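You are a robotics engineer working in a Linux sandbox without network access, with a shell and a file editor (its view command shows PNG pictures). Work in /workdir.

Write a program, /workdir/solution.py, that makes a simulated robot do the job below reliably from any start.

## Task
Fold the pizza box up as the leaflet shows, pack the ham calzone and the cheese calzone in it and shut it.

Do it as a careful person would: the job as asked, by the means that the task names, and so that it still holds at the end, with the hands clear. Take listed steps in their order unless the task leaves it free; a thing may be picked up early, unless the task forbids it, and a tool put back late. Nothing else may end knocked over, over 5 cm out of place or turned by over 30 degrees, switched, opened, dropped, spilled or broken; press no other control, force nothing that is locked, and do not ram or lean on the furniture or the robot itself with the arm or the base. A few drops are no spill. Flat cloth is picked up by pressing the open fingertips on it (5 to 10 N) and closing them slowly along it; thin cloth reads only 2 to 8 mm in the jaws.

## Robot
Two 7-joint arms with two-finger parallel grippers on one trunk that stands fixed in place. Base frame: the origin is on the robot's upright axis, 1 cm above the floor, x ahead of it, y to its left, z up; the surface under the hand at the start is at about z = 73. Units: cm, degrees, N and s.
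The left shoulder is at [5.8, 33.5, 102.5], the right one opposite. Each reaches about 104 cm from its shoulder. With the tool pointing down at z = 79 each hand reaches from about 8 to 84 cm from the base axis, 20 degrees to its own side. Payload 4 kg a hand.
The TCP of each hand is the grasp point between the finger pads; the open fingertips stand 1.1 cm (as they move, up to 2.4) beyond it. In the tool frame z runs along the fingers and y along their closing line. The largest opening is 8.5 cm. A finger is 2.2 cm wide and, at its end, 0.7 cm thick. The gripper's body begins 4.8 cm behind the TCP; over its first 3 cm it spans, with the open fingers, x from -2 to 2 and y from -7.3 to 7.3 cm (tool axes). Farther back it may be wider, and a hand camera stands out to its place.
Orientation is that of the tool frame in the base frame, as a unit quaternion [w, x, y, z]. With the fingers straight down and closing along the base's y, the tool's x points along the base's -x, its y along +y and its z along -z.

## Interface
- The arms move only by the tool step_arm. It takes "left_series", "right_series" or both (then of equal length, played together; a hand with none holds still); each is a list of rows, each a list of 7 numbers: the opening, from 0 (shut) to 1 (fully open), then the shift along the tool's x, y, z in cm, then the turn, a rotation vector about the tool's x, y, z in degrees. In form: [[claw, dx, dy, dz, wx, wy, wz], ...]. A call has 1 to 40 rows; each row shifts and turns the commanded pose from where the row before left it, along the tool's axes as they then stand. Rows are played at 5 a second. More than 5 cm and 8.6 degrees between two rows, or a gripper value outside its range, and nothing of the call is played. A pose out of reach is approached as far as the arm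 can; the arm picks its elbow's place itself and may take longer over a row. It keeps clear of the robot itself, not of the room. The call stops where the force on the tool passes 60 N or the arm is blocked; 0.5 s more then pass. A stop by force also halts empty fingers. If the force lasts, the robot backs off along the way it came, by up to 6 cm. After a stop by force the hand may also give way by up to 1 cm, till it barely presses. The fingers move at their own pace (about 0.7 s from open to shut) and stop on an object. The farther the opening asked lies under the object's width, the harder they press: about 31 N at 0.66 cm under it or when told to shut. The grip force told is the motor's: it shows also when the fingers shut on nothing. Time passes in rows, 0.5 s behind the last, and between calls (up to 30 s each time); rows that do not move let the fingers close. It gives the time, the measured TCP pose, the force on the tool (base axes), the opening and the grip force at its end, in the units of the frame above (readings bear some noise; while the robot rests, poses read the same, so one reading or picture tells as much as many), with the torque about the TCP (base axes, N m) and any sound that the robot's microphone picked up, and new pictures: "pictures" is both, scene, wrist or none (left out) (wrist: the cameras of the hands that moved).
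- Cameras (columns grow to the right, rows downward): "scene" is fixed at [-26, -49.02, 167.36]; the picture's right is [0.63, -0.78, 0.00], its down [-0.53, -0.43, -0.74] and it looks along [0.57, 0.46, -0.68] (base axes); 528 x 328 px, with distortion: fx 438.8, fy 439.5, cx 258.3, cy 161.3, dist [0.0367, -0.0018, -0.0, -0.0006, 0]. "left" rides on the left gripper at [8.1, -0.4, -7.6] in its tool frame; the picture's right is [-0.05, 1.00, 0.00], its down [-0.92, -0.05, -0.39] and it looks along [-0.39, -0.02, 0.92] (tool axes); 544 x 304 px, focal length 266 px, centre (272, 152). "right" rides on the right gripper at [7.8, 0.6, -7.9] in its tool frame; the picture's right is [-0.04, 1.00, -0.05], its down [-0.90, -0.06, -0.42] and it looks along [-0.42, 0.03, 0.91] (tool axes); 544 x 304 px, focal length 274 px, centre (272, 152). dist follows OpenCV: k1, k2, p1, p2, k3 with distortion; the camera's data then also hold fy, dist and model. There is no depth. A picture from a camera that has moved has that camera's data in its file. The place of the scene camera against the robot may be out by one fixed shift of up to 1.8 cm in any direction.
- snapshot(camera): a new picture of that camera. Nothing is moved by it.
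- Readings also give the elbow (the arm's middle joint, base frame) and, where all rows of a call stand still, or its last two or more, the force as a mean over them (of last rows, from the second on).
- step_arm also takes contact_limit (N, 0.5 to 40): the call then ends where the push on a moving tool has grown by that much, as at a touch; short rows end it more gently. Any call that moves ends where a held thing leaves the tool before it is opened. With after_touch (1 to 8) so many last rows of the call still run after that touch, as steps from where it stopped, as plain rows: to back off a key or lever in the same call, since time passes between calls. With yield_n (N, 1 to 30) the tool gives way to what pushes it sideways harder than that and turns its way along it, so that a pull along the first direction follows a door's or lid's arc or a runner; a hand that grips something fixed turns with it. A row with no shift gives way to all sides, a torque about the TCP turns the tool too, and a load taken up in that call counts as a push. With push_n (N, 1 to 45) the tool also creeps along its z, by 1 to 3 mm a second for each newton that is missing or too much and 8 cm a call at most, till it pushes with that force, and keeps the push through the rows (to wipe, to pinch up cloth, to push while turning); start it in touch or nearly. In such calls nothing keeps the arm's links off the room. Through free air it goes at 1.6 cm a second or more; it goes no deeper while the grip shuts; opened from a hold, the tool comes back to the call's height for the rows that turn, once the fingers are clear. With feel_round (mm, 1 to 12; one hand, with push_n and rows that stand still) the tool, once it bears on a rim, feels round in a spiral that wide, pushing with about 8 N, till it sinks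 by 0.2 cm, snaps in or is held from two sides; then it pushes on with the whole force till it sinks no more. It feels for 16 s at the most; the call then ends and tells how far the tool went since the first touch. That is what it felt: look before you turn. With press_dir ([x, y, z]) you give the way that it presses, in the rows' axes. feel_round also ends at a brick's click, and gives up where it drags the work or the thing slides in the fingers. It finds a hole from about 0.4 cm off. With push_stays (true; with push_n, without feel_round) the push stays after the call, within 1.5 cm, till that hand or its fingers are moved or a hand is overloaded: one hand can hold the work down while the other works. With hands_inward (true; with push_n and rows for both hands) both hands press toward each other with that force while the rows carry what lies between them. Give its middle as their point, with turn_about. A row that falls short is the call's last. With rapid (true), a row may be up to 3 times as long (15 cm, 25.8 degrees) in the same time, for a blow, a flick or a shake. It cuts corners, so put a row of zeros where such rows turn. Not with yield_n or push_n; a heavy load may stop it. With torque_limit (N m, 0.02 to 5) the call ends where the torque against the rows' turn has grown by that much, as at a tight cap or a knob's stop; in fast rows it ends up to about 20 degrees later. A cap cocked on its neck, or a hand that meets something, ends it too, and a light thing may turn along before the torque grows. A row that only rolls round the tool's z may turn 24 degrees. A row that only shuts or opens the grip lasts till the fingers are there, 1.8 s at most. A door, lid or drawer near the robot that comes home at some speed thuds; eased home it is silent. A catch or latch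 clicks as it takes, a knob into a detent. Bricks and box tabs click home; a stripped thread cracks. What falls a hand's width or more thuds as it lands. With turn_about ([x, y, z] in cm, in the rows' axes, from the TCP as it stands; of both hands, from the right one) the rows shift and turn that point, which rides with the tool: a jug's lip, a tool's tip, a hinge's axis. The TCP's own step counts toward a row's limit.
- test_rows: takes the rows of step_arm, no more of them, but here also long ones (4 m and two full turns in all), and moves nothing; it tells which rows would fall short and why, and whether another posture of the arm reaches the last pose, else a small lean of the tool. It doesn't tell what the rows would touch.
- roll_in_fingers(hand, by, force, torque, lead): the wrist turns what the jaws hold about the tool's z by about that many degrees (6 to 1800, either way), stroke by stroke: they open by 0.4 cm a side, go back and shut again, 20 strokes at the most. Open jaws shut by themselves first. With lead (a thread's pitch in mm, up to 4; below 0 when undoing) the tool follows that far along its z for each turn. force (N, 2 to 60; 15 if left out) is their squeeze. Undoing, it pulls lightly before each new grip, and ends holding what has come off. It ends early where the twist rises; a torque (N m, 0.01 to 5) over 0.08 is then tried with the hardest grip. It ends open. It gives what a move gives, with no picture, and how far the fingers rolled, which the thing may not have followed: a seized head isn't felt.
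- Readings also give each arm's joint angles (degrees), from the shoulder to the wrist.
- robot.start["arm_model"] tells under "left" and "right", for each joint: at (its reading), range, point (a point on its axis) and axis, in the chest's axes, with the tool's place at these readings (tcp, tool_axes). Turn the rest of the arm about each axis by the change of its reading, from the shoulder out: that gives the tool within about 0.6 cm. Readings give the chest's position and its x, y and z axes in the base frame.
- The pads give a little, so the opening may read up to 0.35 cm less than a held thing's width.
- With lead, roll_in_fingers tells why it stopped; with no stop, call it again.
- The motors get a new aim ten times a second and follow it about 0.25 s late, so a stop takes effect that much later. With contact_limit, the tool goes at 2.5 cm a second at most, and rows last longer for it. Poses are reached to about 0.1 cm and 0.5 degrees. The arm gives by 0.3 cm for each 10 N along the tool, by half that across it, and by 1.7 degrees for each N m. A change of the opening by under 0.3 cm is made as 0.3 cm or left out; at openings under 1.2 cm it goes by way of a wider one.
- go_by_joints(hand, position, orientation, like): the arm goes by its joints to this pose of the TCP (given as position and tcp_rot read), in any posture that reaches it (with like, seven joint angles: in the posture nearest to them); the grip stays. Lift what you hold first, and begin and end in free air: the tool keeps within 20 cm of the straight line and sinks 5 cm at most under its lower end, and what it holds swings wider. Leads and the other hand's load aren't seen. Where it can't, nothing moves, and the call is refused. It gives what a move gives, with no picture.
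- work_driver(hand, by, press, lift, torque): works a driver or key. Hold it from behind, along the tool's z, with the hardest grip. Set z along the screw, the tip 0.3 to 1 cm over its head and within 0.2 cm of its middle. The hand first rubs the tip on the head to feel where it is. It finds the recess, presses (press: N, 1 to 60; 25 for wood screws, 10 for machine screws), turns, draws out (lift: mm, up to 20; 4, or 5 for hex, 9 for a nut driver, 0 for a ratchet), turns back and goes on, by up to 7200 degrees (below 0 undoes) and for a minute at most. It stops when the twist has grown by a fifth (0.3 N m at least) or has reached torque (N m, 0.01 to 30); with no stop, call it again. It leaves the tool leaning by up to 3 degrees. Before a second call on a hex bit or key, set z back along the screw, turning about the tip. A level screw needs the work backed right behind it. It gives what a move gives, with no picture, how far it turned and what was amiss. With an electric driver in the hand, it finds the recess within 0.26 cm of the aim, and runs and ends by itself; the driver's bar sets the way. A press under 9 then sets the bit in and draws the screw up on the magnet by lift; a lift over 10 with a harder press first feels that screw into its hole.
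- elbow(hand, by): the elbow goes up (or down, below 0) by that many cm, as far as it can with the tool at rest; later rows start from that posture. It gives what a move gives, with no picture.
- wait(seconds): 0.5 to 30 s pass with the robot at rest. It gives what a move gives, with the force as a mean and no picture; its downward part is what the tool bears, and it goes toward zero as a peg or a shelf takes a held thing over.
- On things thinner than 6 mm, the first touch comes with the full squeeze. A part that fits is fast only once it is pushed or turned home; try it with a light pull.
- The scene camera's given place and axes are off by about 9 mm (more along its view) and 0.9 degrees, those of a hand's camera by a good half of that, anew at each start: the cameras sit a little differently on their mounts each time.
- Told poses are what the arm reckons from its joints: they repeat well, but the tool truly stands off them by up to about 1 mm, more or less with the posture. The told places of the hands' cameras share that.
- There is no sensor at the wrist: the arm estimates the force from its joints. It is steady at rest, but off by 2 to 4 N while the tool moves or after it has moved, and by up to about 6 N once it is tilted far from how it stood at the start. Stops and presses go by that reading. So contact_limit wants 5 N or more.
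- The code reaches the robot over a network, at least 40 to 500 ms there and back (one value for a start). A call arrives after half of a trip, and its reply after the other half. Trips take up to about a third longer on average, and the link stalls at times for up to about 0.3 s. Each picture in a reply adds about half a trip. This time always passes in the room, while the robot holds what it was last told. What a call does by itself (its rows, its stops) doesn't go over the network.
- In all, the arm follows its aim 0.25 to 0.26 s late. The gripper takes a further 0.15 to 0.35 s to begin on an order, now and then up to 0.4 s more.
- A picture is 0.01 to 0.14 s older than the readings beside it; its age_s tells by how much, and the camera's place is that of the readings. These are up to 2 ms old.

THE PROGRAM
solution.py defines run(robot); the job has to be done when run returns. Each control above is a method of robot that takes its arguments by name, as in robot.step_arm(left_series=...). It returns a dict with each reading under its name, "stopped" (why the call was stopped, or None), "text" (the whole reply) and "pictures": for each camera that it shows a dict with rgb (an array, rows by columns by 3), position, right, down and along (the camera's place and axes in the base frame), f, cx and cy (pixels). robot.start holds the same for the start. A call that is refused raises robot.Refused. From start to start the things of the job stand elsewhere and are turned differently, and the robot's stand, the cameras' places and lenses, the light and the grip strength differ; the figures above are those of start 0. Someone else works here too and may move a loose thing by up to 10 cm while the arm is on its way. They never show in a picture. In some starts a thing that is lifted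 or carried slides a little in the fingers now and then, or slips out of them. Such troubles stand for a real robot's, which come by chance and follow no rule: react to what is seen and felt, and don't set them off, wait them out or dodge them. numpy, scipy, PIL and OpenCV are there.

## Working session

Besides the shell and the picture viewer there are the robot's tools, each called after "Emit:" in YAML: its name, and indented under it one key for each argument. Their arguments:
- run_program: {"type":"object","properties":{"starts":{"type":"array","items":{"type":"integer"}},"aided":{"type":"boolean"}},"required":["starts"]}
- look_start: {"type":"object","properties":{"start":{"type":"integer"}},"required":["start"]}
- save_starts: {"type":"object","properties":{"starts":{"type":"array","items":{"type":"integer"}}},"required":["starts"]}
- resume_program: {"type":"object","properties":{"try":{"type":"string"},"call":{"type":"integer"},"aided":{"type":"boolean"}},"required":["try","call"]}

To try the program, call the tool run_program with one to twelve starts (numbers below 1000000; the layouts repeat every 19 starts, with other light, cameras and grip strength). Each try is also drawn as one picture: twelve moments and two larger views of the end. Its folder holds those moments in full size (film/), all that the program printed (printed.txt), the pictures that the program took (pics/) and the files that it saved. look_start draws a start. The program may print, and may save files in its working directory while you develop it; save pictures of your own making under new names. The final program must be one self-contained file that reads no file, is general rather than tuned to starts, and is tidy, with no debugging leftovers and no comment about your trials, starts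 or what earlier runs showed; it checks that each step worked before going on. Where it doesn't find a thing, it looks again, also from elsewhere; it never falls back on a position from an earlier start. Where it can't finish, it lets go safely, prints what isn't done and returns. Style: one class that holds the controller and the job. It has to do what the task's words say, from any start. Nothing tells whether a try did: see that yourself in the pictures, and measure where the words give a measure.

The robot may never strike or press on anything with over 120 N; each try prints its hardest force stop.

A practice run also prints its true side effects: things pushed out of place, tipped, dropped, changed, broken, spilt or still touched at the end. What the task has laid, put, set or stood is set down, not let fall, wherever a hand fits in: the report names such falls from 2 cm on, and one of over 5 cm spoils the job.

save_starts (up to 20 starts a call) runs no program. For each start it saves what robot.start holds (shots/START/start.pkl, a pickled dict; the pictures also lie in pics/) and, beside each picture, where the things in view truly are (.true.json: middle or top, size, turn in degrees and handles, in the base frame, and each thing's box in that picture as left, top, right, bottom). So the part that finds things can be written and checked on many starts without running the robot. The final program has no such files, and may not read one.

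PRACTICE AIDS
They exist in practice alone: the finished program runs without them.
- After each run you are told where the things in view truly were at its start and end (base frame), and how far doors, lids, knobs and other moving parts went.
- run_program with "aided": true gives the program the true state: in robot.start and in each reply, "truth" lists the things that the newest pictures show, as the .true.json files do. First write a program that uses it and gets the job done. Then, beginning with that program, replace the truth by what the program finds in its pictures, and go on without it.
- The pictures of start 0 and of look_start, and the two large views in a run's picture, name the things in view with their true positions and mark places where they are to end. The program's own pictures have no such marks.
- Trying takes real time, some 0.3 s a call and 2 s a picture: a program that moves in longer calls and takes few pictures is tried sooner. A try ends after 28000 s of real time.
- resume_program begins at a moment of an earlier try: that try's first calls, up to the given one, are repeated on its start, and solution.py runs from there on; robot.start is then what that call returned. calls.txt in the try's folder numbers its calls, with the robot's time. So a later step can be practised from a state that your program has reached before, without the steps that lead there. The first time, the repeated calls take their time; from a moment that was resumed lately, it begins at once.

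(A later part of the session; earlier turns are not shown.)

```bash
cd /workdir && cat src/40_fold.py
```

```text
    # ---- Folding: each step yields its plan, and goes on once the hands have taken their places ----

    def plan_stroke(self, points, choices, spots, support, **after):
        """Plans a stroke through box points. The `support` point has to lie on the table."""
        strokes = [([self.finger(point, axes) for point in points], cost, axes)
                   for axes, cost in choices if self.on_table(self.to_base(support))]
        return self.plan_pair(strokes, self.pin_choices(spots, [self.folds, self.folds | after]))

    def at_crease(self, crease, out, axes):
        """Two ways to name a pose of the finger's leading rim: by distance and height, or behind a tilted panel."""
        axes = turn(np.cross(out, Z), 2) @ axes

        def at(far, high):
            return self.finger(np.r_[crease, high] + out * far, axes, -out)

        def behind(angle, radius):
            return at(radius * cos(angle) + CARD / 2 * sin(angle), radius * sin(angle) + CARD / 2 * (1 - cos(angle)))

        return at, behind

    def bear_on_edge(self, hand, at, far, high, force=20):
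        """Pushes an edge toward its crease until it bears with this force. Returns the distance aimed at."""
        out = at(1, 0)[0] - at(0, 0)[0]
        for _ in range(4):
            self.glide(hand, [at(far, high)], pace=0.4, rest=1)
            far += self.follow_holder() @ -out
            missing = force - self.force(hand) @ out
            if missing < 3:
                return far
            far -= min(missing / ARM_STIFFNESS, 0.7)
        raise RuntimeError("the finger finds no hold on the card's edge")

    def raise_panel(self, name, crease, out, length, peak, spots):
        """Lifts a flat panel by friction on its edge, then bends it over to `peak` degrees."""
        keys = [np.r_[crease, high] + out * far for far, high in ((length + 2, 8), (length + 2, 0), (-2, 1.5))]
        heading = np.degrees(np.arctan2(out[1], out[0]))
        choices = attitudes((heading, heading + 180), (heading - 90, heading + 90))
        hand, axes = yield self.plan_stroke(keys, choices, spots, np.r_[crease, 0] + out, **{name: 80})
        at, behind = self.at_crease(crease, out, axes)
        self.glide(hand, [at(length + 1, 6.5), at(length + 1, 0.8)])
        angle = max(self.folds[name], 0)
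        high = max(length * sin(angle) - 0.7, -0.05)
        for top in (40, 60):
            if angle < top - 25:
                self.glide(hand, [at(length + 0.6, 0.8), at(length + 0.6, high)], pace=0.6)
                radius = np.hypot(self.bear_on_edge(hand, at, length * cos(angle) - 1.1, high), high)
                self.glide(hand, [at(radius * cos(a), radius * sin(a) + min(a, 20) / 50)
                                  for a in np.linspace(angle + 10, top, top // 10)], pace=0.5)
                self.glide(hand, [at(length * cos(top - 15), length * top / 66), at(length + 0.5, length * top / 110)], pace=0.6)
        self.glide(hand, [at(length + 0.4, 0.6), at(length * 0.85, 0.6),
                          *(behind(a, length - 0.9) for a in np.linspace(45, peak, 9))], pace=0.6, rest=10)
        self.glide(hand, [*(behind(a, length - 0.6) for a in np.linspace(peak, 70, 5)), at(length * 0.5, 7)], pace=0.9)

    def raise_side(self, sx):
        spots = [(-sx * x, y, CARD, abs(y) / 4) for x, y in ((4.5, 0), (4.5, 3.5), (4.5, -3.5), (2.5, 0))]
        return self.raise_panel(f"side{sx}", (sx * HALF, 0), sx * X, WALL, 161, spots)

    def raise_wing(self, sx):
        spots = [(-sx * x, 20 + y, CARD, abs(y) / 4) for x, y in ((4, 0), (4, 3), (4, -3.5), (2.5, 0))]
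        return self.raise_panel(f"wing{sx}", (sx * LID_HALF, 20), sx * X, WING, 168, spots)

    def raise_flap(self):
        spots = [(x, 15, CARD, abs(x) / 4) for x in (-3, -1.5, 0, 1.5, 3)]
        return self.raise_panel("flap", (0, LID_END), Y, FLAP, 112, spots)

    def turn_ear(self, sx, sy):
        """Sweeps an ear round the end of its side wall into the box."""
        keys = np.array([(12, 9, 8), (12, 9, 1.2), (4.6, 8.5, 1.2), (5, 5, 1.2)]) * (sx, sy, 1)
        spots = [(-sx * x, -sy * y, CARD, 0) for x, y in ((4.5, 0), (4, 4), (0, 4), (4, -3), (-3, 4))]
        hand, axes = yield self.plan_stroke(keys, attitudes(range(0, 360, 90), range(0, 360, 90), [14]), spots, (0, 0, 0))

        def behind(angle, high=1.2, gap=0.0):
            along, facing = np.array([-sx * sin(angle), sy * cos(angle), 0]), np.array([sx * cos(angle), sy * sin(angle), 0])
            gap += CARD / 2 + abs(facing @ axes)[:2] @ (FINGER_WIDTH / 2, FINGER_THICKNESS) + 3 * max(facing @ axes[:, 2], 0)
            return self.jaws((sx * 7.75, sy * EAR_CREASE, high) + 3.2 * along + gap * facing, axes, 0)

        self.glide(hand, [behind(-30, 6.5, 1.5), behind(-30, gap=1.5)], pace=2)
        self.glide(hand, [behind(angle) for angle in np.linspace(-30, 155, 13)], pace=0.8, rest=6)
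        self.glide(hand, [*(behind(angle) for angle in np.linspace(155, 80, 5)), behind(80, 7)], pace=1.2)

    def plan_front(self, far):
        keys = [(0, -far - 2, 8), (0, -far - 2, 0), (0, -9.5, 4)]
        spots = [(x, y, CARD, abs(x) / 8) for x, y in ((0, 3.5), (3, 3), (-3, 3), (0, 1))]
        return self.plan_stroke(keys, attitudes((90, 270), (0, 180)), spots, (0, 3.5 - far, 0))

    def crease_inner_wall(self):
        """Breaks the inner wall's crease while the front lies flat on the table."""
        hand, axes = yield self.plan_front(HALF + WALL + WALL_TOP + INNER_WALL)
        at, behind = self.at_crease((0, -HALF - WALL - WALL_TOP), -Y, axes)
        self.glide(hand, [at(5, 6), at(5, 0.5)])
        self.glide(hand, [at(4.8, -0.35), at(3.4, -0.35)], pace=0.4, rest=1)
        self.glide(hand, [at(3.3, 1.3)], pace=0.4)
        far = self.bear_on_edge(hand, at, 2.1, 1.3, force=23)
        self.glide(hand, [at(far - 0.5, 2.0), at(far - 0.7, 3.0)], pace=0.3)
        self.glide(hand, [at(4.3, 2.2), at(4.3, 0.6)], pace=0.8)
        self.follow_holder()
        self.glide(hand, [at(3, 0.6), *(behind(a, 3.2) for a in np.linspace(45, 185, 9))], pace=0.6, rest=8)
        self.glide(hand, [*(behind(a, 3.4) for a in (150, 120, 90, 70)), at(2.5, 7)], pace=0.8)

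    def raise_front(self):
        hand, axes = yield self.plan_front(HALF + WALL + WALL_TOP)
        at, behind = self.at_crease((0, -HALF), -Y, axes)
        self.glide(hand, [at(6.8, 6), at(6.4, 0.8)], pace=1.5)
        self.glide(hand, [at(5.75, -0.05)], pace=0.4)
        radius = self.bear_on_edge(hand, at, 4.0, -0.05, force=16)
        self.glide(hand, [behind(a, radius) for a in range(10, 51, 10)], pace=0.35)
        self.glide(hand, [behind(a, 4) for a in (60, 70, 80, 90)], pace=0.4, rest=5)
        self.glide(hand, [behind(70, 4.3), behind(50, 4.3), at(5.4, 3.5), at(5.4, 9)], pace=0.9)

    def follow_holder(self):
        """The pinned box goes along where the holding hand gives way."""
        place, axes = self.pose(self.pinning)
        shift = (place - self.aim[self.pinning][0]) * (1, 1, 0)
        self.box, self.aim[self.pinning] = self.box + shift, (place, axes)
        return shift

    def astride(self, outer, inner, axes):
        """The pose and opening that put the two fingertips on these (y, z) points, a little toward the camera's side."""
        span, (y, z) = np.subtract(inner, outer), np.add(inner, outer) / 2
        middle = 2 * axes[0, 0], y, z + abs(axes[2, 0]) * FINGER_WIDTH / 2
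        return self.jaws(middle, turn(X, np.degrees(np.arctan2(span[1], span[0]))) @ axes, norm(span))

    def roll_inner_wall(self):
        """Rolls the inner wall over the ears between the jaws; the other hand then presses the tabs home."""
        keys = ((-13, 9), (-5.8, 12.4)), ((-13, 2.8), (-5.8, 6.2)), ((-8.3, 4.2), (-4.6, 6.4)), ((-8, 1.9), (-6.7, 1.9))
        pins = self.pin_choices([(x, y, CARD, abs(x) / 8) for x, y in ((0, 3.5), (3, 3), (-3, 3), (0, 1.5))], [self.folds])
        presses = {sx: self.pin_choices([(-5 * sx, -7.2, 5, 0)], [self.after("top")]) for sx in (-1, 1)}
        strokes = [([self.astride(*key, axes) for key in keys], cost, axes)
                   for heading in (0, 180) for axes, cost in attitudes([heading], [heading], (12, 24))]
        plans = []
        for hand, (poses, cost, axes) in product(HANDS, strokes):
            press = self.plan_pair([(poses[-1:], cost, axes)], presses[round(axes[0, 0])], [hand])
            plans.append(self.plan_pair([(poses, cost, axes)] if press.cost < np.inf else [], pins, [hand]))
            plans[-1].cost = max(plans[-1].cost, press.cost) - 1
        hand, axes = yield min(plans, key=lambda plan: plan.cost)
        self.set_jaws(hand, 8)
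        self.glide(hand, [self.astride(*keys[1], axes)], pace=2)
        for tips in (((-8.3, 4.2), (-2.5, 7)), keys[2], ((-8.3, 4), (-5, 5.4)), ((-8.4, 3.6), (-5.1, 4.6)),
                     ((-8.5, 3.3), (-5.4, 3.3)), ((-8.3, 2.4), (-6.0, 2.4)), keys[-1]):
            any(self.glide(hand, [self.astride(*tips, axes)], pace=0.4) for _ in range(3))
        self.seat_tabs(hand, presses[round(axes[0, 0])])

    def seat_tabs(self, hand, pins):
        """Pinches the doubled front wall, and presses on its top with the other hand until the tabs click."""
        self.gripping, self.clicks, presser = hand, 0, OTHER[hand]
        self.set_jaws(hand, 0)
        self.unpin()
        self.rise(presser)
        press = self.pick_pin(pins, self.postures(presser, *pins), self.balls_now(hand)[None])
        if not press:
            raise RuntimeError("the hand finds no room to press the tabs home")
        place, axes = press.pose
        self.travel(presser, (place - 3 * axes[:, 2], axes), press.swivel, press.balls)
        self.pin(presser, press.pose, force=44)
        self.set_jaws(hand, 1.6)
        self.set_jaws(hand, 0)
        self.let_go()
        self.unpin()
        self.glide(presser, [(place - 5 * axes[:, 2] + 2 * unit(place - self.pose(hand)[0]), axes)])
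        if not self.clicks:
            raise RuntimeError("the tabs did not click home")

    @staticmethod
    def on_lid(back, lid, far, deep):
        """The box point that lies `far` along the lid and `deep` on its inner side, for these fold angles."""
        return (0, HALF, CARD / 2) + turn(X, back) @ (Y * WALL + turn(X, lid) @ (0, far, deep))

    def crease_back(self):
        """Takes a wing in the jaws and swings the lid and the back wall up as one piece."""
        def holding(sx, axes, angle, back_off=0.0):
            axes = turn(X, min(angle, 40)) @ axes
            point = self.on_lid(angle, 0, 6.7, 1.2) + X * sx * (LID_HALF + 0.05) - axes[:, 2] * back_off
            return self.jaws(point, axes, 0)[:2]

        strokes = [([holding(sx, attitude(heading, lean, 90), *key) for key in ((0, 7), (0,), (55,), (30, 6))],
                    0, (sx, attitude(heading, lean, 90))) for sx, heading, lean in product((-1, 1), (90, 270), (10, 20))]
        spots = [(x, y, CARD, 0) for x, y in product((-3.5, 0, 3.5), (-2.5, 1))]
        hand, (sx, axes) = yield self.plan_pair(strokes, self.pin_choices(spots, [self.folds | {"back": 90}]))
        self.set_jaws(hand, 2.5)
        self.glide(hand, [holding(sx, axes, 0, 6), holding(sx, axes, 0)], pace=1.5)
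        self.gripping = hand
        self.set_jaws(hand, 0)
        self.glide(hand, [holding(sx, axes, angle) for angle in np.linspace(0, 55, 12)], rest=5)
        self.glide(hand, [holding(sx, axes, angle) for angle in np.linspace(55, 27, 6)])
        self.let_go()
        self.glide(hand, [holding(sx, axes, 27, 7)])

    def raise_back(self):
        """Pushes the lid from behind until the back wall stands and the lid's own crease is broken."""
        def behind(axes, angle, under, off=0.0):
            point = self.on_lid(min(angle, 90), max(angle - 90, 0), LID - under * (angle > 90), -CARD / 2)
            return self.finger(point + Y * off - Z * under * (angle <= 90), axes, -Y)

        keys = (20, -8, 3), (20, 3.5, 3), (90, 2), (140, 2)
        strokes = [([behind(axes, *key) for key in keys], cost, axes) for axes, cost in attitudes((90, 270), (0, 180))]
        spots = [(x, -7.3, WALL + CARD, abs(x) / 8) for x in (-3, 0, 3)]
        hand, axes = yield self.plan_pair(strokes, self.pin_choices(spots, [self.folds | {"back": 90, "lid": 50}]))
        self.glide(hand, [behind(axes, *keys[1])])
        self.glide(hand, [behind(axes, a, np.interp(a, (20, 60), (3.5, 2))) for a in range(20, 141, 5)], pace=1, rest=10)
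        self.glide(hand, [*(behind(axes, a, 2) for a in range(130, 50, -10)), behind(axes, 55, -6)], pace=1.5)

    def shut_lid(self):
        """Leads the lid down by its flap and tucks that in, while the other hand backs the box."""
        def on_flap(axes, back, lid, flap, far, rim, shift=(0, 0, 0)):
            spot = far * np.array([cos(flap), sin(flap)]) + CARD / 2 * np.array([sin(flap), -cos(flap)])
            return self.finger(self.on_lid(back, lid, LID + spot[0], spot[1]) + shift, axes, rim * Y)

        back, lid, flap = (self.folds[name] for name in ("back", "lid", "flap"))
        lead = [(back, lid, flap, 2.3, -1, (0, 2, 5)), (back, lid, flap, 2.3, -1, (0, 2, -0.5)), (58, 28, flap, 2.4, -1),
                (72, 34, flap, 2.6, -1), (86, 39, flap, 1.2, 1), (90, 50, flap + 3, 2.2, 1)]
        tuck = [(90, *angles, 2, 1, (0, ahead, 0)) for *angles, ahead in
                ((50, flap + 3, -0.4), (56, 72, -0.1), (63, 86, 0.1), (72, 104, 0.2), (81, 100, 0.2))]
        at_edge = not self.on_table(self.to_base(self.panels(self.folds)["floor"]), 2.5).all()
        strokes = [([on_flap(axes, *key) for key in (lead[0], lead[-1], tuck[-1])], cost + AWKWARD * at_edge, axes)
                   for axes, cost in attitudes((90, 270), (0, 180))]
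        stops = [([self.finger((0, HALF + CARD / 2 - 0.4, 3.4), turn(X, -3) @ axes, -Y)], cost / 2, None)
                 for axes, cost in attitudes((90, 270), range(0, 181, 45))]
        plan = self.plan_pair(strokes, self.stacked(stops), alone=1)
        backing, plan.pin = getattr(plan, "pin", None), None
        hand, axes = yield plan
        backer, (stop, stop_axes), rear = OTHER[hand], backing.pose, turn(Z, self.box[2]) @ Y
        self.glide(hand, [on_flap(axes, *key) for key in lead], pace=0.6)
        self.folds = self.folds | {"back": 90, "lid": 50}
        if not self.try_travel(backer, (stop + 2 * rear + Z * 8, stop_axes), backing.swivel):
            self.glide(hand, [on_flap(axes, *key) for key in lead[::-1]], pace=0.6)
            raise RuntimeError("the hand finds no way behind the box")
        self.glide(backer, [(stop + 2 * rear, stop_axes), (stop, stop_axes)], pace=0.8)
        self.glide(hand, [on_flap(axes, *key) for key in tuck], pace=0.4, rest=5)
        self.glide(hand, [(self.aim[hand][0] - 2 * rear, self.aim[hand][1])], pace=0.05)
        self.glide(hand, [self.finger((0, y, 9), axes, Y) for y in (-8.5, -3.8)], pace=0.8)
        self.glide(hand, [self.finger((0, -3.8, WALL + CARD + 0.1), axes, Y)], pace=0.4, rest=5)
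        self.glide(backer, [(stop + 2 * rear, stop_axes)], pace=0.8)

    def slide_box(self, way):
        """Takes a side wall in the jaws and slides the box over the table through a chain of poses."""
        def holding(sx, axes):
            place, axes = self.finger((sx * (HALF + 0.15), 0, 1.2), axes)
            place, axes = self.to_box(place), turn(Z, -self.box[2]) @ axes
            poses = list(zip(self.spread(way, place[None])[:, 0], turn(Z, way[:, 2]) @ axes))
            return [(poses[0][0] + Z * 7, poses[0][1]), *poses, (poses[-1][0] + Z * 7, poses[-1][1])]

        strokes = [(holding(sx, axes), cost, (sx, axes)) for sx in (-1, 1) if self.folds[f"side{sx}"] > 70
                   for axes, cost in attitudes((90, 270), (90, 270), [20])]
        hand, grip = yield self.plan_solo(strokes)
        way[0] = self.box
        poses = holding(*grip)
        self.set_jaws(hand, 2.5)
        self.glide(hand, poses[:2], pace=1.5)
        self.gripping = hand
        self.set_jaws(hand, 0)
        self.glide(hand, poses[2:-1], pace=0.8, rest=2)
        self.box = way[-1]
```

```bash
cd /workdir && cat src/50_see.py src/60_room.py
```

```text
    # ---- Pictures ----

    def view(self, camera, picture=None):
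        """A picture with its camera's data and a mask of where the arms are in the way."""
        picture = picture or self.robot.snapshot(camera=camera)["pictures"][camera]
        rgb = np.asarray(picture["rgb"], np.float32)
        colour = np.log(cv2.GaussianBlur(rgb, (0, 0), 0.8) + 8)
        view = SimpleNamespace(
            camera=camera, colour=colour, light=colour @ np.float32(BRIGHTER),
            place=np.array(picture["position"], float), axes=np.c_[picture["right"], picture["down"], picture["along"]],
            focus=np.array([picture["f"], picture.get("fy", picture["f"])]), dist=picture.get("dist", (0, 0)),
            centre=np.array([picture["cx"], picture["cy"]]) - 0.5, clear=np.ones(rgb.shape[:2], np.float32))
        for hand in HANDS:
            place, axes = self.pose(hand)
            jaw = self.reading[hand + "_width"] / 2
            fingers = np.array([(0, side * (jaw + y), z - jaw ** 2 / 14, r) for side in (-1, 1)
                                for y, z, r in ((0.3, 1.6, 1.4), (0.5, 0, 1.6), (1, -2, 2), (1.5, -4, 2.4))])
            balls = np.c_[place + fingers[:, :3] @ axes.T, fingers[:, 3]]
            if hand != camera:
                balls = np.vstack([balls, np.c_[self.balls_now(hand), RADII + 0.3]])
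            for *centre, radius in balls:
                ray = centre - view.place
                if ray @ view.axes[:, 2] > radius:
                    ring = centre + radius * turn(unit(ray), np.arange(0, 360, 30)) @ unit(np.cross(ray, view.axes[:, 0]))
                    cv2.fillPoly(view.clear, [np.int32(self.project(view, ring))], 0)
        return view

    def project(self, view, points):
        """The pixels of points in the base frame."""
        mount = self.mounts[view.camera]
        local = ((points - view.place) @ view.axes - mount[:3]) @ turn(mount[3:], 1)
        flat = local[..., :2] / np.maximum(local[..., 2:], 0.5)
        square = np.minimum((flat ** 2).sum(-1, keepdims=True), 2)
        return view.centre + view.focus * flat * (1 + view.dist[0] * square + view.dist[1] * square ** 2)

    @staticmethod
    def sample(view, image, pixels):
        """The image's values at a grid of pixels; NaN outside the picture and behind the arms."""
        pixels = np.float32(pixels)
        values = cv2.remap(image, pixels, None, cv2.INTER_LINEAR)
        values[cv2.remap(view.clear, pixels, None, cv2.INTER_LINEAR) < 0.99] = np.nan
        return values

    def look(self, hands, target, distance, headings=range(0, 360, 30)):
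        """Takes a picture of a point from above, with the hand and from the heading that suit best."""
        self.free_hands()
        leans, plans = [(0, 0), *product((12, 24, 36), range(0, 360, 45))], []
        turns = [attitude(heading, *lean) for heading, lean in product(headings, leans)]
        for hand in hands:
            eye, gaze = self.cameras[hand]
            poses = [(target - axes @ (eye + gaze * distance), axes) for axes in turns]
            plans.append(self.plan_solo([([pose], 20 * (1 + pose[1][2] @ gaze), None) for pose in poses], [hand]))
        plan = min(plans, key=lambda each: each.cost)
        if plan.cost < np.inf:
            self.stand_aside(OTHER[plan.hand], np.vstack([plan.balls, plan.balls + target - plan.poses[0][0]]), 9)
        self.take_places(plan)
        return self.view(plan.hand)

    # ---- Seeing the box ----

    @staticmethod
    def first_hit(outlines, eye, targets):
        """How far toward each target, as a share of the way, a ray from the eye first meets a panel."""
        hits = np.full(len(targets), np.inf)
        for outline in outlines:
            normal = face_normal(outline)
            shares = (outline[0] - eye) @ normal / ((targets - eye) @ normal + 1e-9)
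            spokes = outline - (eye + shares[:, None] * (targets - eye))[:, None]
            following = np.roll(spokes, -1, 1)
            winding = np.arctan2(np.cross(spokes, following) @ normal, (spokes * following).sum(-1)).sum(1)
            hits = np.where((abs(winding) > 3) & (shares > 0), np.minimum(hits, shares), hits)
        return hits

    def rims(self, folds):
        """Points on the panels' rims, with the way along the rim, the way out of the panel and its normal."""
        parts = []
        for outline in self.panels(folds).values():
            edges, normal = np.roll(outline, -1, 0) - outline, face_normal(outline)
            counts = np.int32(norm(edges) / 0.61)
            edge = np.repeat(np.arange(len(outline)), counts)
            shares = np.concatenate([(np.arange(count) + 0.5) / count for count in counts])
            along = unit(edges[edge])
            parts.append([outline[edge] + edges[edge] * shares[:, None], along, np.cross(along, normal), along * 0 + normal])
        return np.concatenate(parts, 1)

    def seen_rims(self, eye, folds):
        """The rim points at which, for an eye in the box frame, white card borders on something darker.

        Returns which they are, their offsets to the visible face and the way across the border.
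        """
        points, along, out, normal = self.rims(folds)
        outlines, to_eye = self.panels(folds).values(), unit(eye - points)
        facing = (normal * to_eye).sum(1)
        across = unit(np.cross(along, to_eye)) * np.sign(facing)[:, None]
        lift = np.where(self.cut[:, None], normal * np.sign(facing)[:, None], across) * CARD / 2
        visible = self.first_hit(outlines, eye, points + lift + 0.05 * across) > 0.98
        backed = np.isfinite(self.first_hit(outlines, eye, points + lift + 0.45 * across))
        dark_cut = self.cut & ((out * to_eye).sum(1) > 0.7) & (points[:, 2] > 1)
        keep = visible & (abs(facing) > 0.08) & (dark_cut | ~backed)
        return keep, lift[keep], across[keep]

    def contrast(self, view, folds, boxes, reach, eye):
        """For each pose of the box, by how much the picture is brighter inside its rims than outside."""
        keep, lift, across = self.seen_rims(eye, folds)
        points = self.rims(folds)[0][keep] + lift
        inside, outside = (self.sample(view, view.light, self.project(
            view, self.spread(boxes, (points + side * across)[::int(reach * 2) + 1]))) for side in (-reach, reach))
        return np.nansum(np.clip(inside - outside, -0.5, 0.5) - 0.1, 1)

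    def search_box(self, views, **options):
        """Tries poses all over the table, and fits the box from the few that suit the pictures best."""
        boxes = np.array(list(product(range(24, 86, 2), range(-16, 56, 2), range(-180, 180, 6))), float)
        scores = np.concatenate([sum(self.contrast(view, self.folds, part, 1.6, Z * 60) for view in views)
                                 for part in np.array_split(boxes, 10)])
        table, folds, mounts = self.table, self.folds, self.mounts
        for _ in range(8):
            self.box, self.table, self.folds, self.mounts = boxes[scores.argmax()], table, dict(folds), dict(mounts)
            scores[(abs((boxes - self.box + 180) % 360 - 180) < (5, 5, 20)).all(1)] = -np.inf
            if self.fit_box(views, **options) > 0.65:
                return True
        self.table, self.folds, self.mounts = table, folds, mounts
        return False

    def find_borders(self, view, reach):
        """Looks across each seen rim, as far as `reach`, for the fall from white card to dark."""
        keep, lift, across = self.seen_rims(self.to_box(view.place), self.folds)
        points, along = self.rims(self.folds)[:2, keep]
        pixels, beside, ahead = (self.project(view, self.to_base(points + lift + step * 0.1)) for step in (0, across, along))
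        normals = unit(ahead - pixels) @ [[0, 1], [-1, 0]]
        scales = ((beside - pixels) * normals).sum(1) * 10
        normals, scales = normals * np.sign(scales)[:, None], np.clip(abs(scales), 1, 40)
        steps = np.arange(-40, 40.1, 0.5)
        lines = pixels[:, None] + normals[:, None] * steps[:, None]
        light = np.mean([self.sample(view, view.light, lines + (ahead - pixels)[:, None] * k) for k in (-2, 0, 2)], 0)
        falls, drops, steps = light[:, :-6] - light[:, 6:], np.exp(light[:, 1:-5]) - np.exp(light[:, 5:-1]), steps[3:-3]
        nearness = np.exp(-(steps / (reach * scales[:, None] + 1)) ** 2)
        peaks = (drops >= np.roll(drops, 1, 1)) & (drops >= np.roll(drops, -1, 1))
        best = np.where(peaks, np.tanh(np.nan_to_num(falls) * 2) * nearness, 0).argmax(1)
        seen = np.isfinite(falls[:, abs(steps) < 3]).all(1)
        weights = np.clip(np.nan_to_num(falls[np.arange(len(best)), best]) * 4 - 0.3, 0, 1)
        return SimpleNamespace(view=view, index=np.flatnonzero(keep)[seen], lift=lift[seen], normals=normals[seen],
                               scales=scales[seen], weights=weights[seen], pixels=(pixels + normals * steps[best, None])[seen])

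    def fit_box(self, views, calibrate=False, table_doubt=0.0, credit=0):
        """Fits the box's pose and its folded creases to the pictures; to calibrate, also the cameras' mounts.

        Returns the share of the seen rim points that were found, with `credit` more counted as found.
        """
        creases = [name for name, angle in self.folds.items() if angle]
        locked = FOLLOWERS["top"] if self.folds["top"] > 75 else ()
        cameras = sorted({view.camera for view in views}) if calibrate else []
        start = np.concatenate([self.box, [self.table], [self.folds[name] for name in creases],
                                *(self.mounts[camera] for camera in cameras)])
        doubts = np.r_[2, 2, 5, table_doubt, [1 if name in locked else 4 for name in creases], [0.5] * 6 * len(cameras)]

        def misses(change):
            values = start + change * doubts
            self.box, self.table = values[:3], values[3]
            self.folds.update(zip(creases, values[4:]))
            self.mounts.update(zip(cameras, values[4 + len(creases):].reshape(-1, 6)))
            points = self.rims(self.folds)[0]
            return np.concatenate([((self.project(b.view, self.to_base(points[b.index] + b.lift)) - b.pixels)
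                                    * b.normals).sum(1) / b.scales for b in borders])

        change = np.zeros(len(start))
        for reach in (1.5, 1.0, 0.6, 0.3, 0.2):
            borders = [self.find_borders(view, reach) for view in views]
            trust = np.concatenate([b.weights for b in borders])
            nudged = np.array([misses(change + nudge) for nudge in np.eye(len(start)) / 100])
            errors = misses(change)
            slopes, step = (nudged - errors) * 100, change * 0
            slopes[[4 + i for i, name in enumerate(creases) if "ear" in name]] *= reach < 0.5
            for _ in range(8):
                weighted = slopes * trust / (1 + ((errors + step @ slopes) * 3 / reach) ** 2) / 0.15 ** 2
                spread = np.linalg.inv(weighted @ slopes.T + np.eye(len(start)))
                step = -spread @ (weighted @ errors + change)
            change = change + step
            errors = misses(change)
        self.last = borders, errors
        found = (abs(errors) < 0.2) & (trust > 0.2)
        return (found.sum() + credit) / (len(found) + 5)

    def track_box(self, hands):
        """Corrects the box's pose from the cameras of hands that hover over it."""
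        box, folds = self.box, dict(self.folds)
        share = self.fit_box([self.view(hand) for hand in hands], credit=8)
        self.folds = folds
        if share < 0.45 or (abs(self.box - box) > (1.3, 1.3, 5)).any():
            self.box = box
            raise RuntimeError("the box is not where it was")

    def outcomes(self, step):
        """The fold angles that a step may have left, the expected ones first."""
        spans = OUTCOMES.get(step, {step: range(0, 96, 3)})
        return [self.after(step)] + [self.folds | dict(zip(spans, angles)) for angles in product(*spans.values())]

    def inspect(self, steps=()):
        """Looks at the box from above, finds it wherever it has gone and measures what these steps have done."""
        box, folds, lid_end = self.box, dict(self.folds), self.panels(self.folds)["lid"][1]
        target = (0, max(lid_end[1], 0) / 2 * (self.folds["top"] > 75 and "top" not in steps), lid_end[2] / 2)
        for distance, headings in ((32, range(0, 360, 30)), (50, (0, 180)), (50, (90, 270))):
            self.box, self.folds = box, dict(folds)
            view = self.look(HANDS, self.to_base(target), distance, headings)
            for search in (False, True):
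                if search and not self.search_box([view]):
                    break
                self.fit_box([view])
                eye, self.folds = self.to_box(view.place), dict(folds)
                for step in steps:
                    outcomes = self.outcomes(step)
                    scores = np.ravel([self.contrast(view, each, self.box[None], 0.2, eye) for each in outcomes])
                    self.folds = outcomes[scores.argmax() * (scores.max() > scores[0] + 1)]
                if self.fit_box([view]) > 0.62:
                    self.folds = self.folds if steps else folds
                    return view
        raise RuntimeError("the box cannot be found")

    # ---- Seeing the room and the food ----

    def grid(self, origin, angle, aheads, asides, high=0.0):
        """Points over the table, in rows that lie one behind the other in the direction of `angle`."""
        points = np.stack(np.meshgrid(aheads, asides, self.table + high, indexing="ij"), -1)[:, :, 0]
        return points @ turn(Z, -angle) + (*origin[:2], 0)

    def colours(self, view, grid, hide_box=False):
        """The logarithms of the colours at a grid of points; NaN where they are not seen."""
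        image = view.colour.copy()
        for outline in self.panels(self.folds).values() if hide_box else ():
            corners = [np.int32(self.project(view, self.to_base(outline)))]
            cv2.polylines(cv2.fillPoly(image, corners, [np.nan] * 3), corners, True, [np.nan] * 3, 8)
        return self.sample(view, image, self.project(view, grid))

    def find_edge(self, views, angles, aheads, asides, changes):
        """The line on the table, within a span from the box, beyond which the colour changes most in one of some ways.

        Returns the direction across it and the plane whose normal points back from it to the box.
        """
        best, aheads = (-np.inf,), np.arange(*aheads, 0.25)
        for angle in angles:
            grid = self.grid(self.box, angle, aheads, np.arange(*asides))
            colours = np.hstack([self.colours(view, grid, hide_box=True) for view in views])
            colours[np.tile(self.distance(grid, "food") < 1, len(views))] = np.nan
            rises = np.nansum(np.clip((colours[4:] - colours[:-4]) @ np.transpose(changes), -0.3, 0.3), 1).max(1)
            best = max(best, (rises.max(), angle, aheads[rises.argmax() + 2]))
        strength, angle, far = best
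        if strength < 2:
            raise RuntimeError("the room round the box cannot be made out")
        return angle, -np.array([cos(angle), sin(angle), 0, far + self.box[:2] @ (cos(angle), sin(angle))])

    def find_wall(self, views):
        return self.find_edge(views, np.arange(65, 115, 0.5), (8, 60), (-40, 20), [BRIGHTER])

    def find_room(self, views):
        """Finds the wall on the left, the stove on the right, the table's front edge and the leaflet at its back."""
        left, wall = self.find_wall(views)
        to_wall = self.box[:2] @ wall[:2] - wall[3]
        self.obstacles = {"wall": np.array([wall])}
        _, stove = self.find_edge(views, [left - 180], (55 - to_wall, 85 - to_wall), (-10, 35), [-BRIGHTER])
        to_stove = self.box[:2] @ stove[:2] - stove[3]
        _, front = self.find_edge(views, [left + 90], (4, 30), (-to_wall, to_stove), [-BRIGHTER, 2 * WARMER])
        self.table_edges = np.array([wall, stove, front])
        self.obstacles["stove"] = np.array([stove, -front + (0, 0, 0, 3), (*Z, self.table + STOVE_HEIGHT)])
        self.obstacles["pots"] = np.array([stove - (0, 0, 0, 3), -front - (0, 0, 0, 25), (*Z, self.table + POT_HEIGHT)])
        self.find_food(views)
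        ahead, foot = self.find_edge(views, np.arange(-115, -65) + left, (12, 55), (3 - to_stove, to_wall - 3), [BRIGHTER])
        face = turn(Z, ahead) @ (-cos(LEAFLET_LEAN), 0, sin(LEAFLET_LEAN))
        self.obstacles["leaflet"] = np.array([(*face, face @ (foot[:3] * foot[3] + Z * self.table)),
                                              (*Z, self.table + LEAFLET_HEIGHT)])

    def on_table(self, points, margins=0.0):
        return (points @ self.table_edges[:, :3].T > self.table_edges[:, 3] + margins).all(-1)

    def warmth(self, view, grid, hide_box=False):
        """By how much each point of a grid is more golden than the table and the card, and how many times brighter."""
        around = self.grid(self.box, 0, np.arange(-70.0, 70), np.arange(-70.0, 70))
        table, colours = self.colours(view, around, hide_box)[self.on_table(around)], self.colours(view, grid, hide_box)
        return (colours @ WARMER - np.nanpercentile(table @ WARMER, 20),
                np.exp(colours @ BRIGHTER - np.nanmedian(table @ BRIGHTER)))

    def find_food(self, views):
        """Finds the golden patches on the table, which are the board and the calzones, and makes obstacles of them."""
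        grid = self.grid(self.box, 0, np.arange(-45, 45, 0.4), np.arange(-70, 60, 0.4), BOARD)
        warmth, brightness = np.stack([self.warmth(view, grid, hide_box=True) for view in views], 1)
        warmth *= np.clip(brightness - 0.3, 1, 2)
        golden = ((warmth > 0.3).sum(0) > (warmth < 0.3).sum(0)) & (abs(self.to_box(grid)[..., :2]).max(-1) > HALF)
        golden = cv2.morphologyEx(np.uint8(golden & self.on_table(grid, (1.5, 0, 0.5))), cv2.MORPH_OPEN, np.ones((6, 6)))
        self.obstacles = {name: planes for name, planes in self.obstacles.items() if "food" not in name}
        self.patches = []
        for contour in cv2.findContours(golden, cv2.RETR_EXTERNAL, cv2.CHAIN_APPROX_SIMPLE)[0]:
            middle, size, angle = cv2.minAreaRect(np.float32(grid[contour[:, 0, 1], contour[:, 0, 0], :2]))
            normals = turn(Z, angle + np.arange(0, 360, 90)) @ X
            sides = np.c_[normals, normals[:, :2] @ middle + np.tile(size, 2) / 2]
            name = f"food {len(self.patches)}" + (" on the board" if np.prod(size) > 150 else "")
            self.obstacles[name] = np.vstack([sides, (*Z, self.table + BOARD + CALZONE_HEIGHT)])
            self.patches.append(np.array([*middle, self.table + BOARD]))

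    def find_calzones(self, view, middle, reach, foot):
        """The calzones that a picture shows round a place, `foot` above the table, by their half-moon outline."""
        steps = np.arange(-reach - 6, reach + 6, 0.12)
        grid = self.grid(middle, 0, steps, steps, foot + 0.6)
        ahead, aside = np.gradient(self.colours(view, grid) @ np.c_[BRIGHTER, 2 * WARMER], 0.12, axis=(0, 1))
        *edges, power = (gaussian_filter(part.sum(-1), 1) for part in
                         (ahead ** 2 - aside ** 2, 2 * ahead * aside, ahead ** 2 + aside ** 2))
        edges = turn(Z, np.arange(0, 360, 10))[:, :2, 0] @ np.stack(edges, 1) / (power[:, None] + 0.16)
        edges = np.float32(np.nan_to_num(edges, nan=0.25))
        outline = along_line(CALZONE, 0.6)[:-1]
        tangents = np.roll(outline, -1, 0) - np.roll(outline, 1, 0)
        normals = np.degrees(np.arctan2(tangents[:, 1], tangents[:, 0])) + 90
        size, yaws, scores = len(steps) - 100, np.arange(0, 360, 3), []
        for yaw in yaws:
            cells = np.int32(outline @ turn(Z, -yaw) / 0.12 + 50.5)
            fits = [edges[i:i + size, round(normal / 5) % 36, j:j + size] for (i, j, _), normal in zip(cells, normals + yaw)]
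            arcs = np.array([arc.mean(0) for arc in np.array_split(fits, 7)])
            scores.append((arcs.mean(0) + arcs.min(0)) / 2)
        grid, found = grid[50:-50, 50:-50], []
        scores = np.array(scores) * cv2.erode(np.uint8(~(self.warmth(view, grid)[0] < 0.3)), np.ones((19, 19)))
        while scores.max() > 0.5:
            k, i, j = np.unravel_index(scores.argmax(), scores.shape)
            found.append(SimpleNamespace(place=grid[i, j] - Z * 0.6, yaw=yaws[k], score=scores.max()))
            scores *= norm(grid - grid[i, j]) > 4
        return found
```

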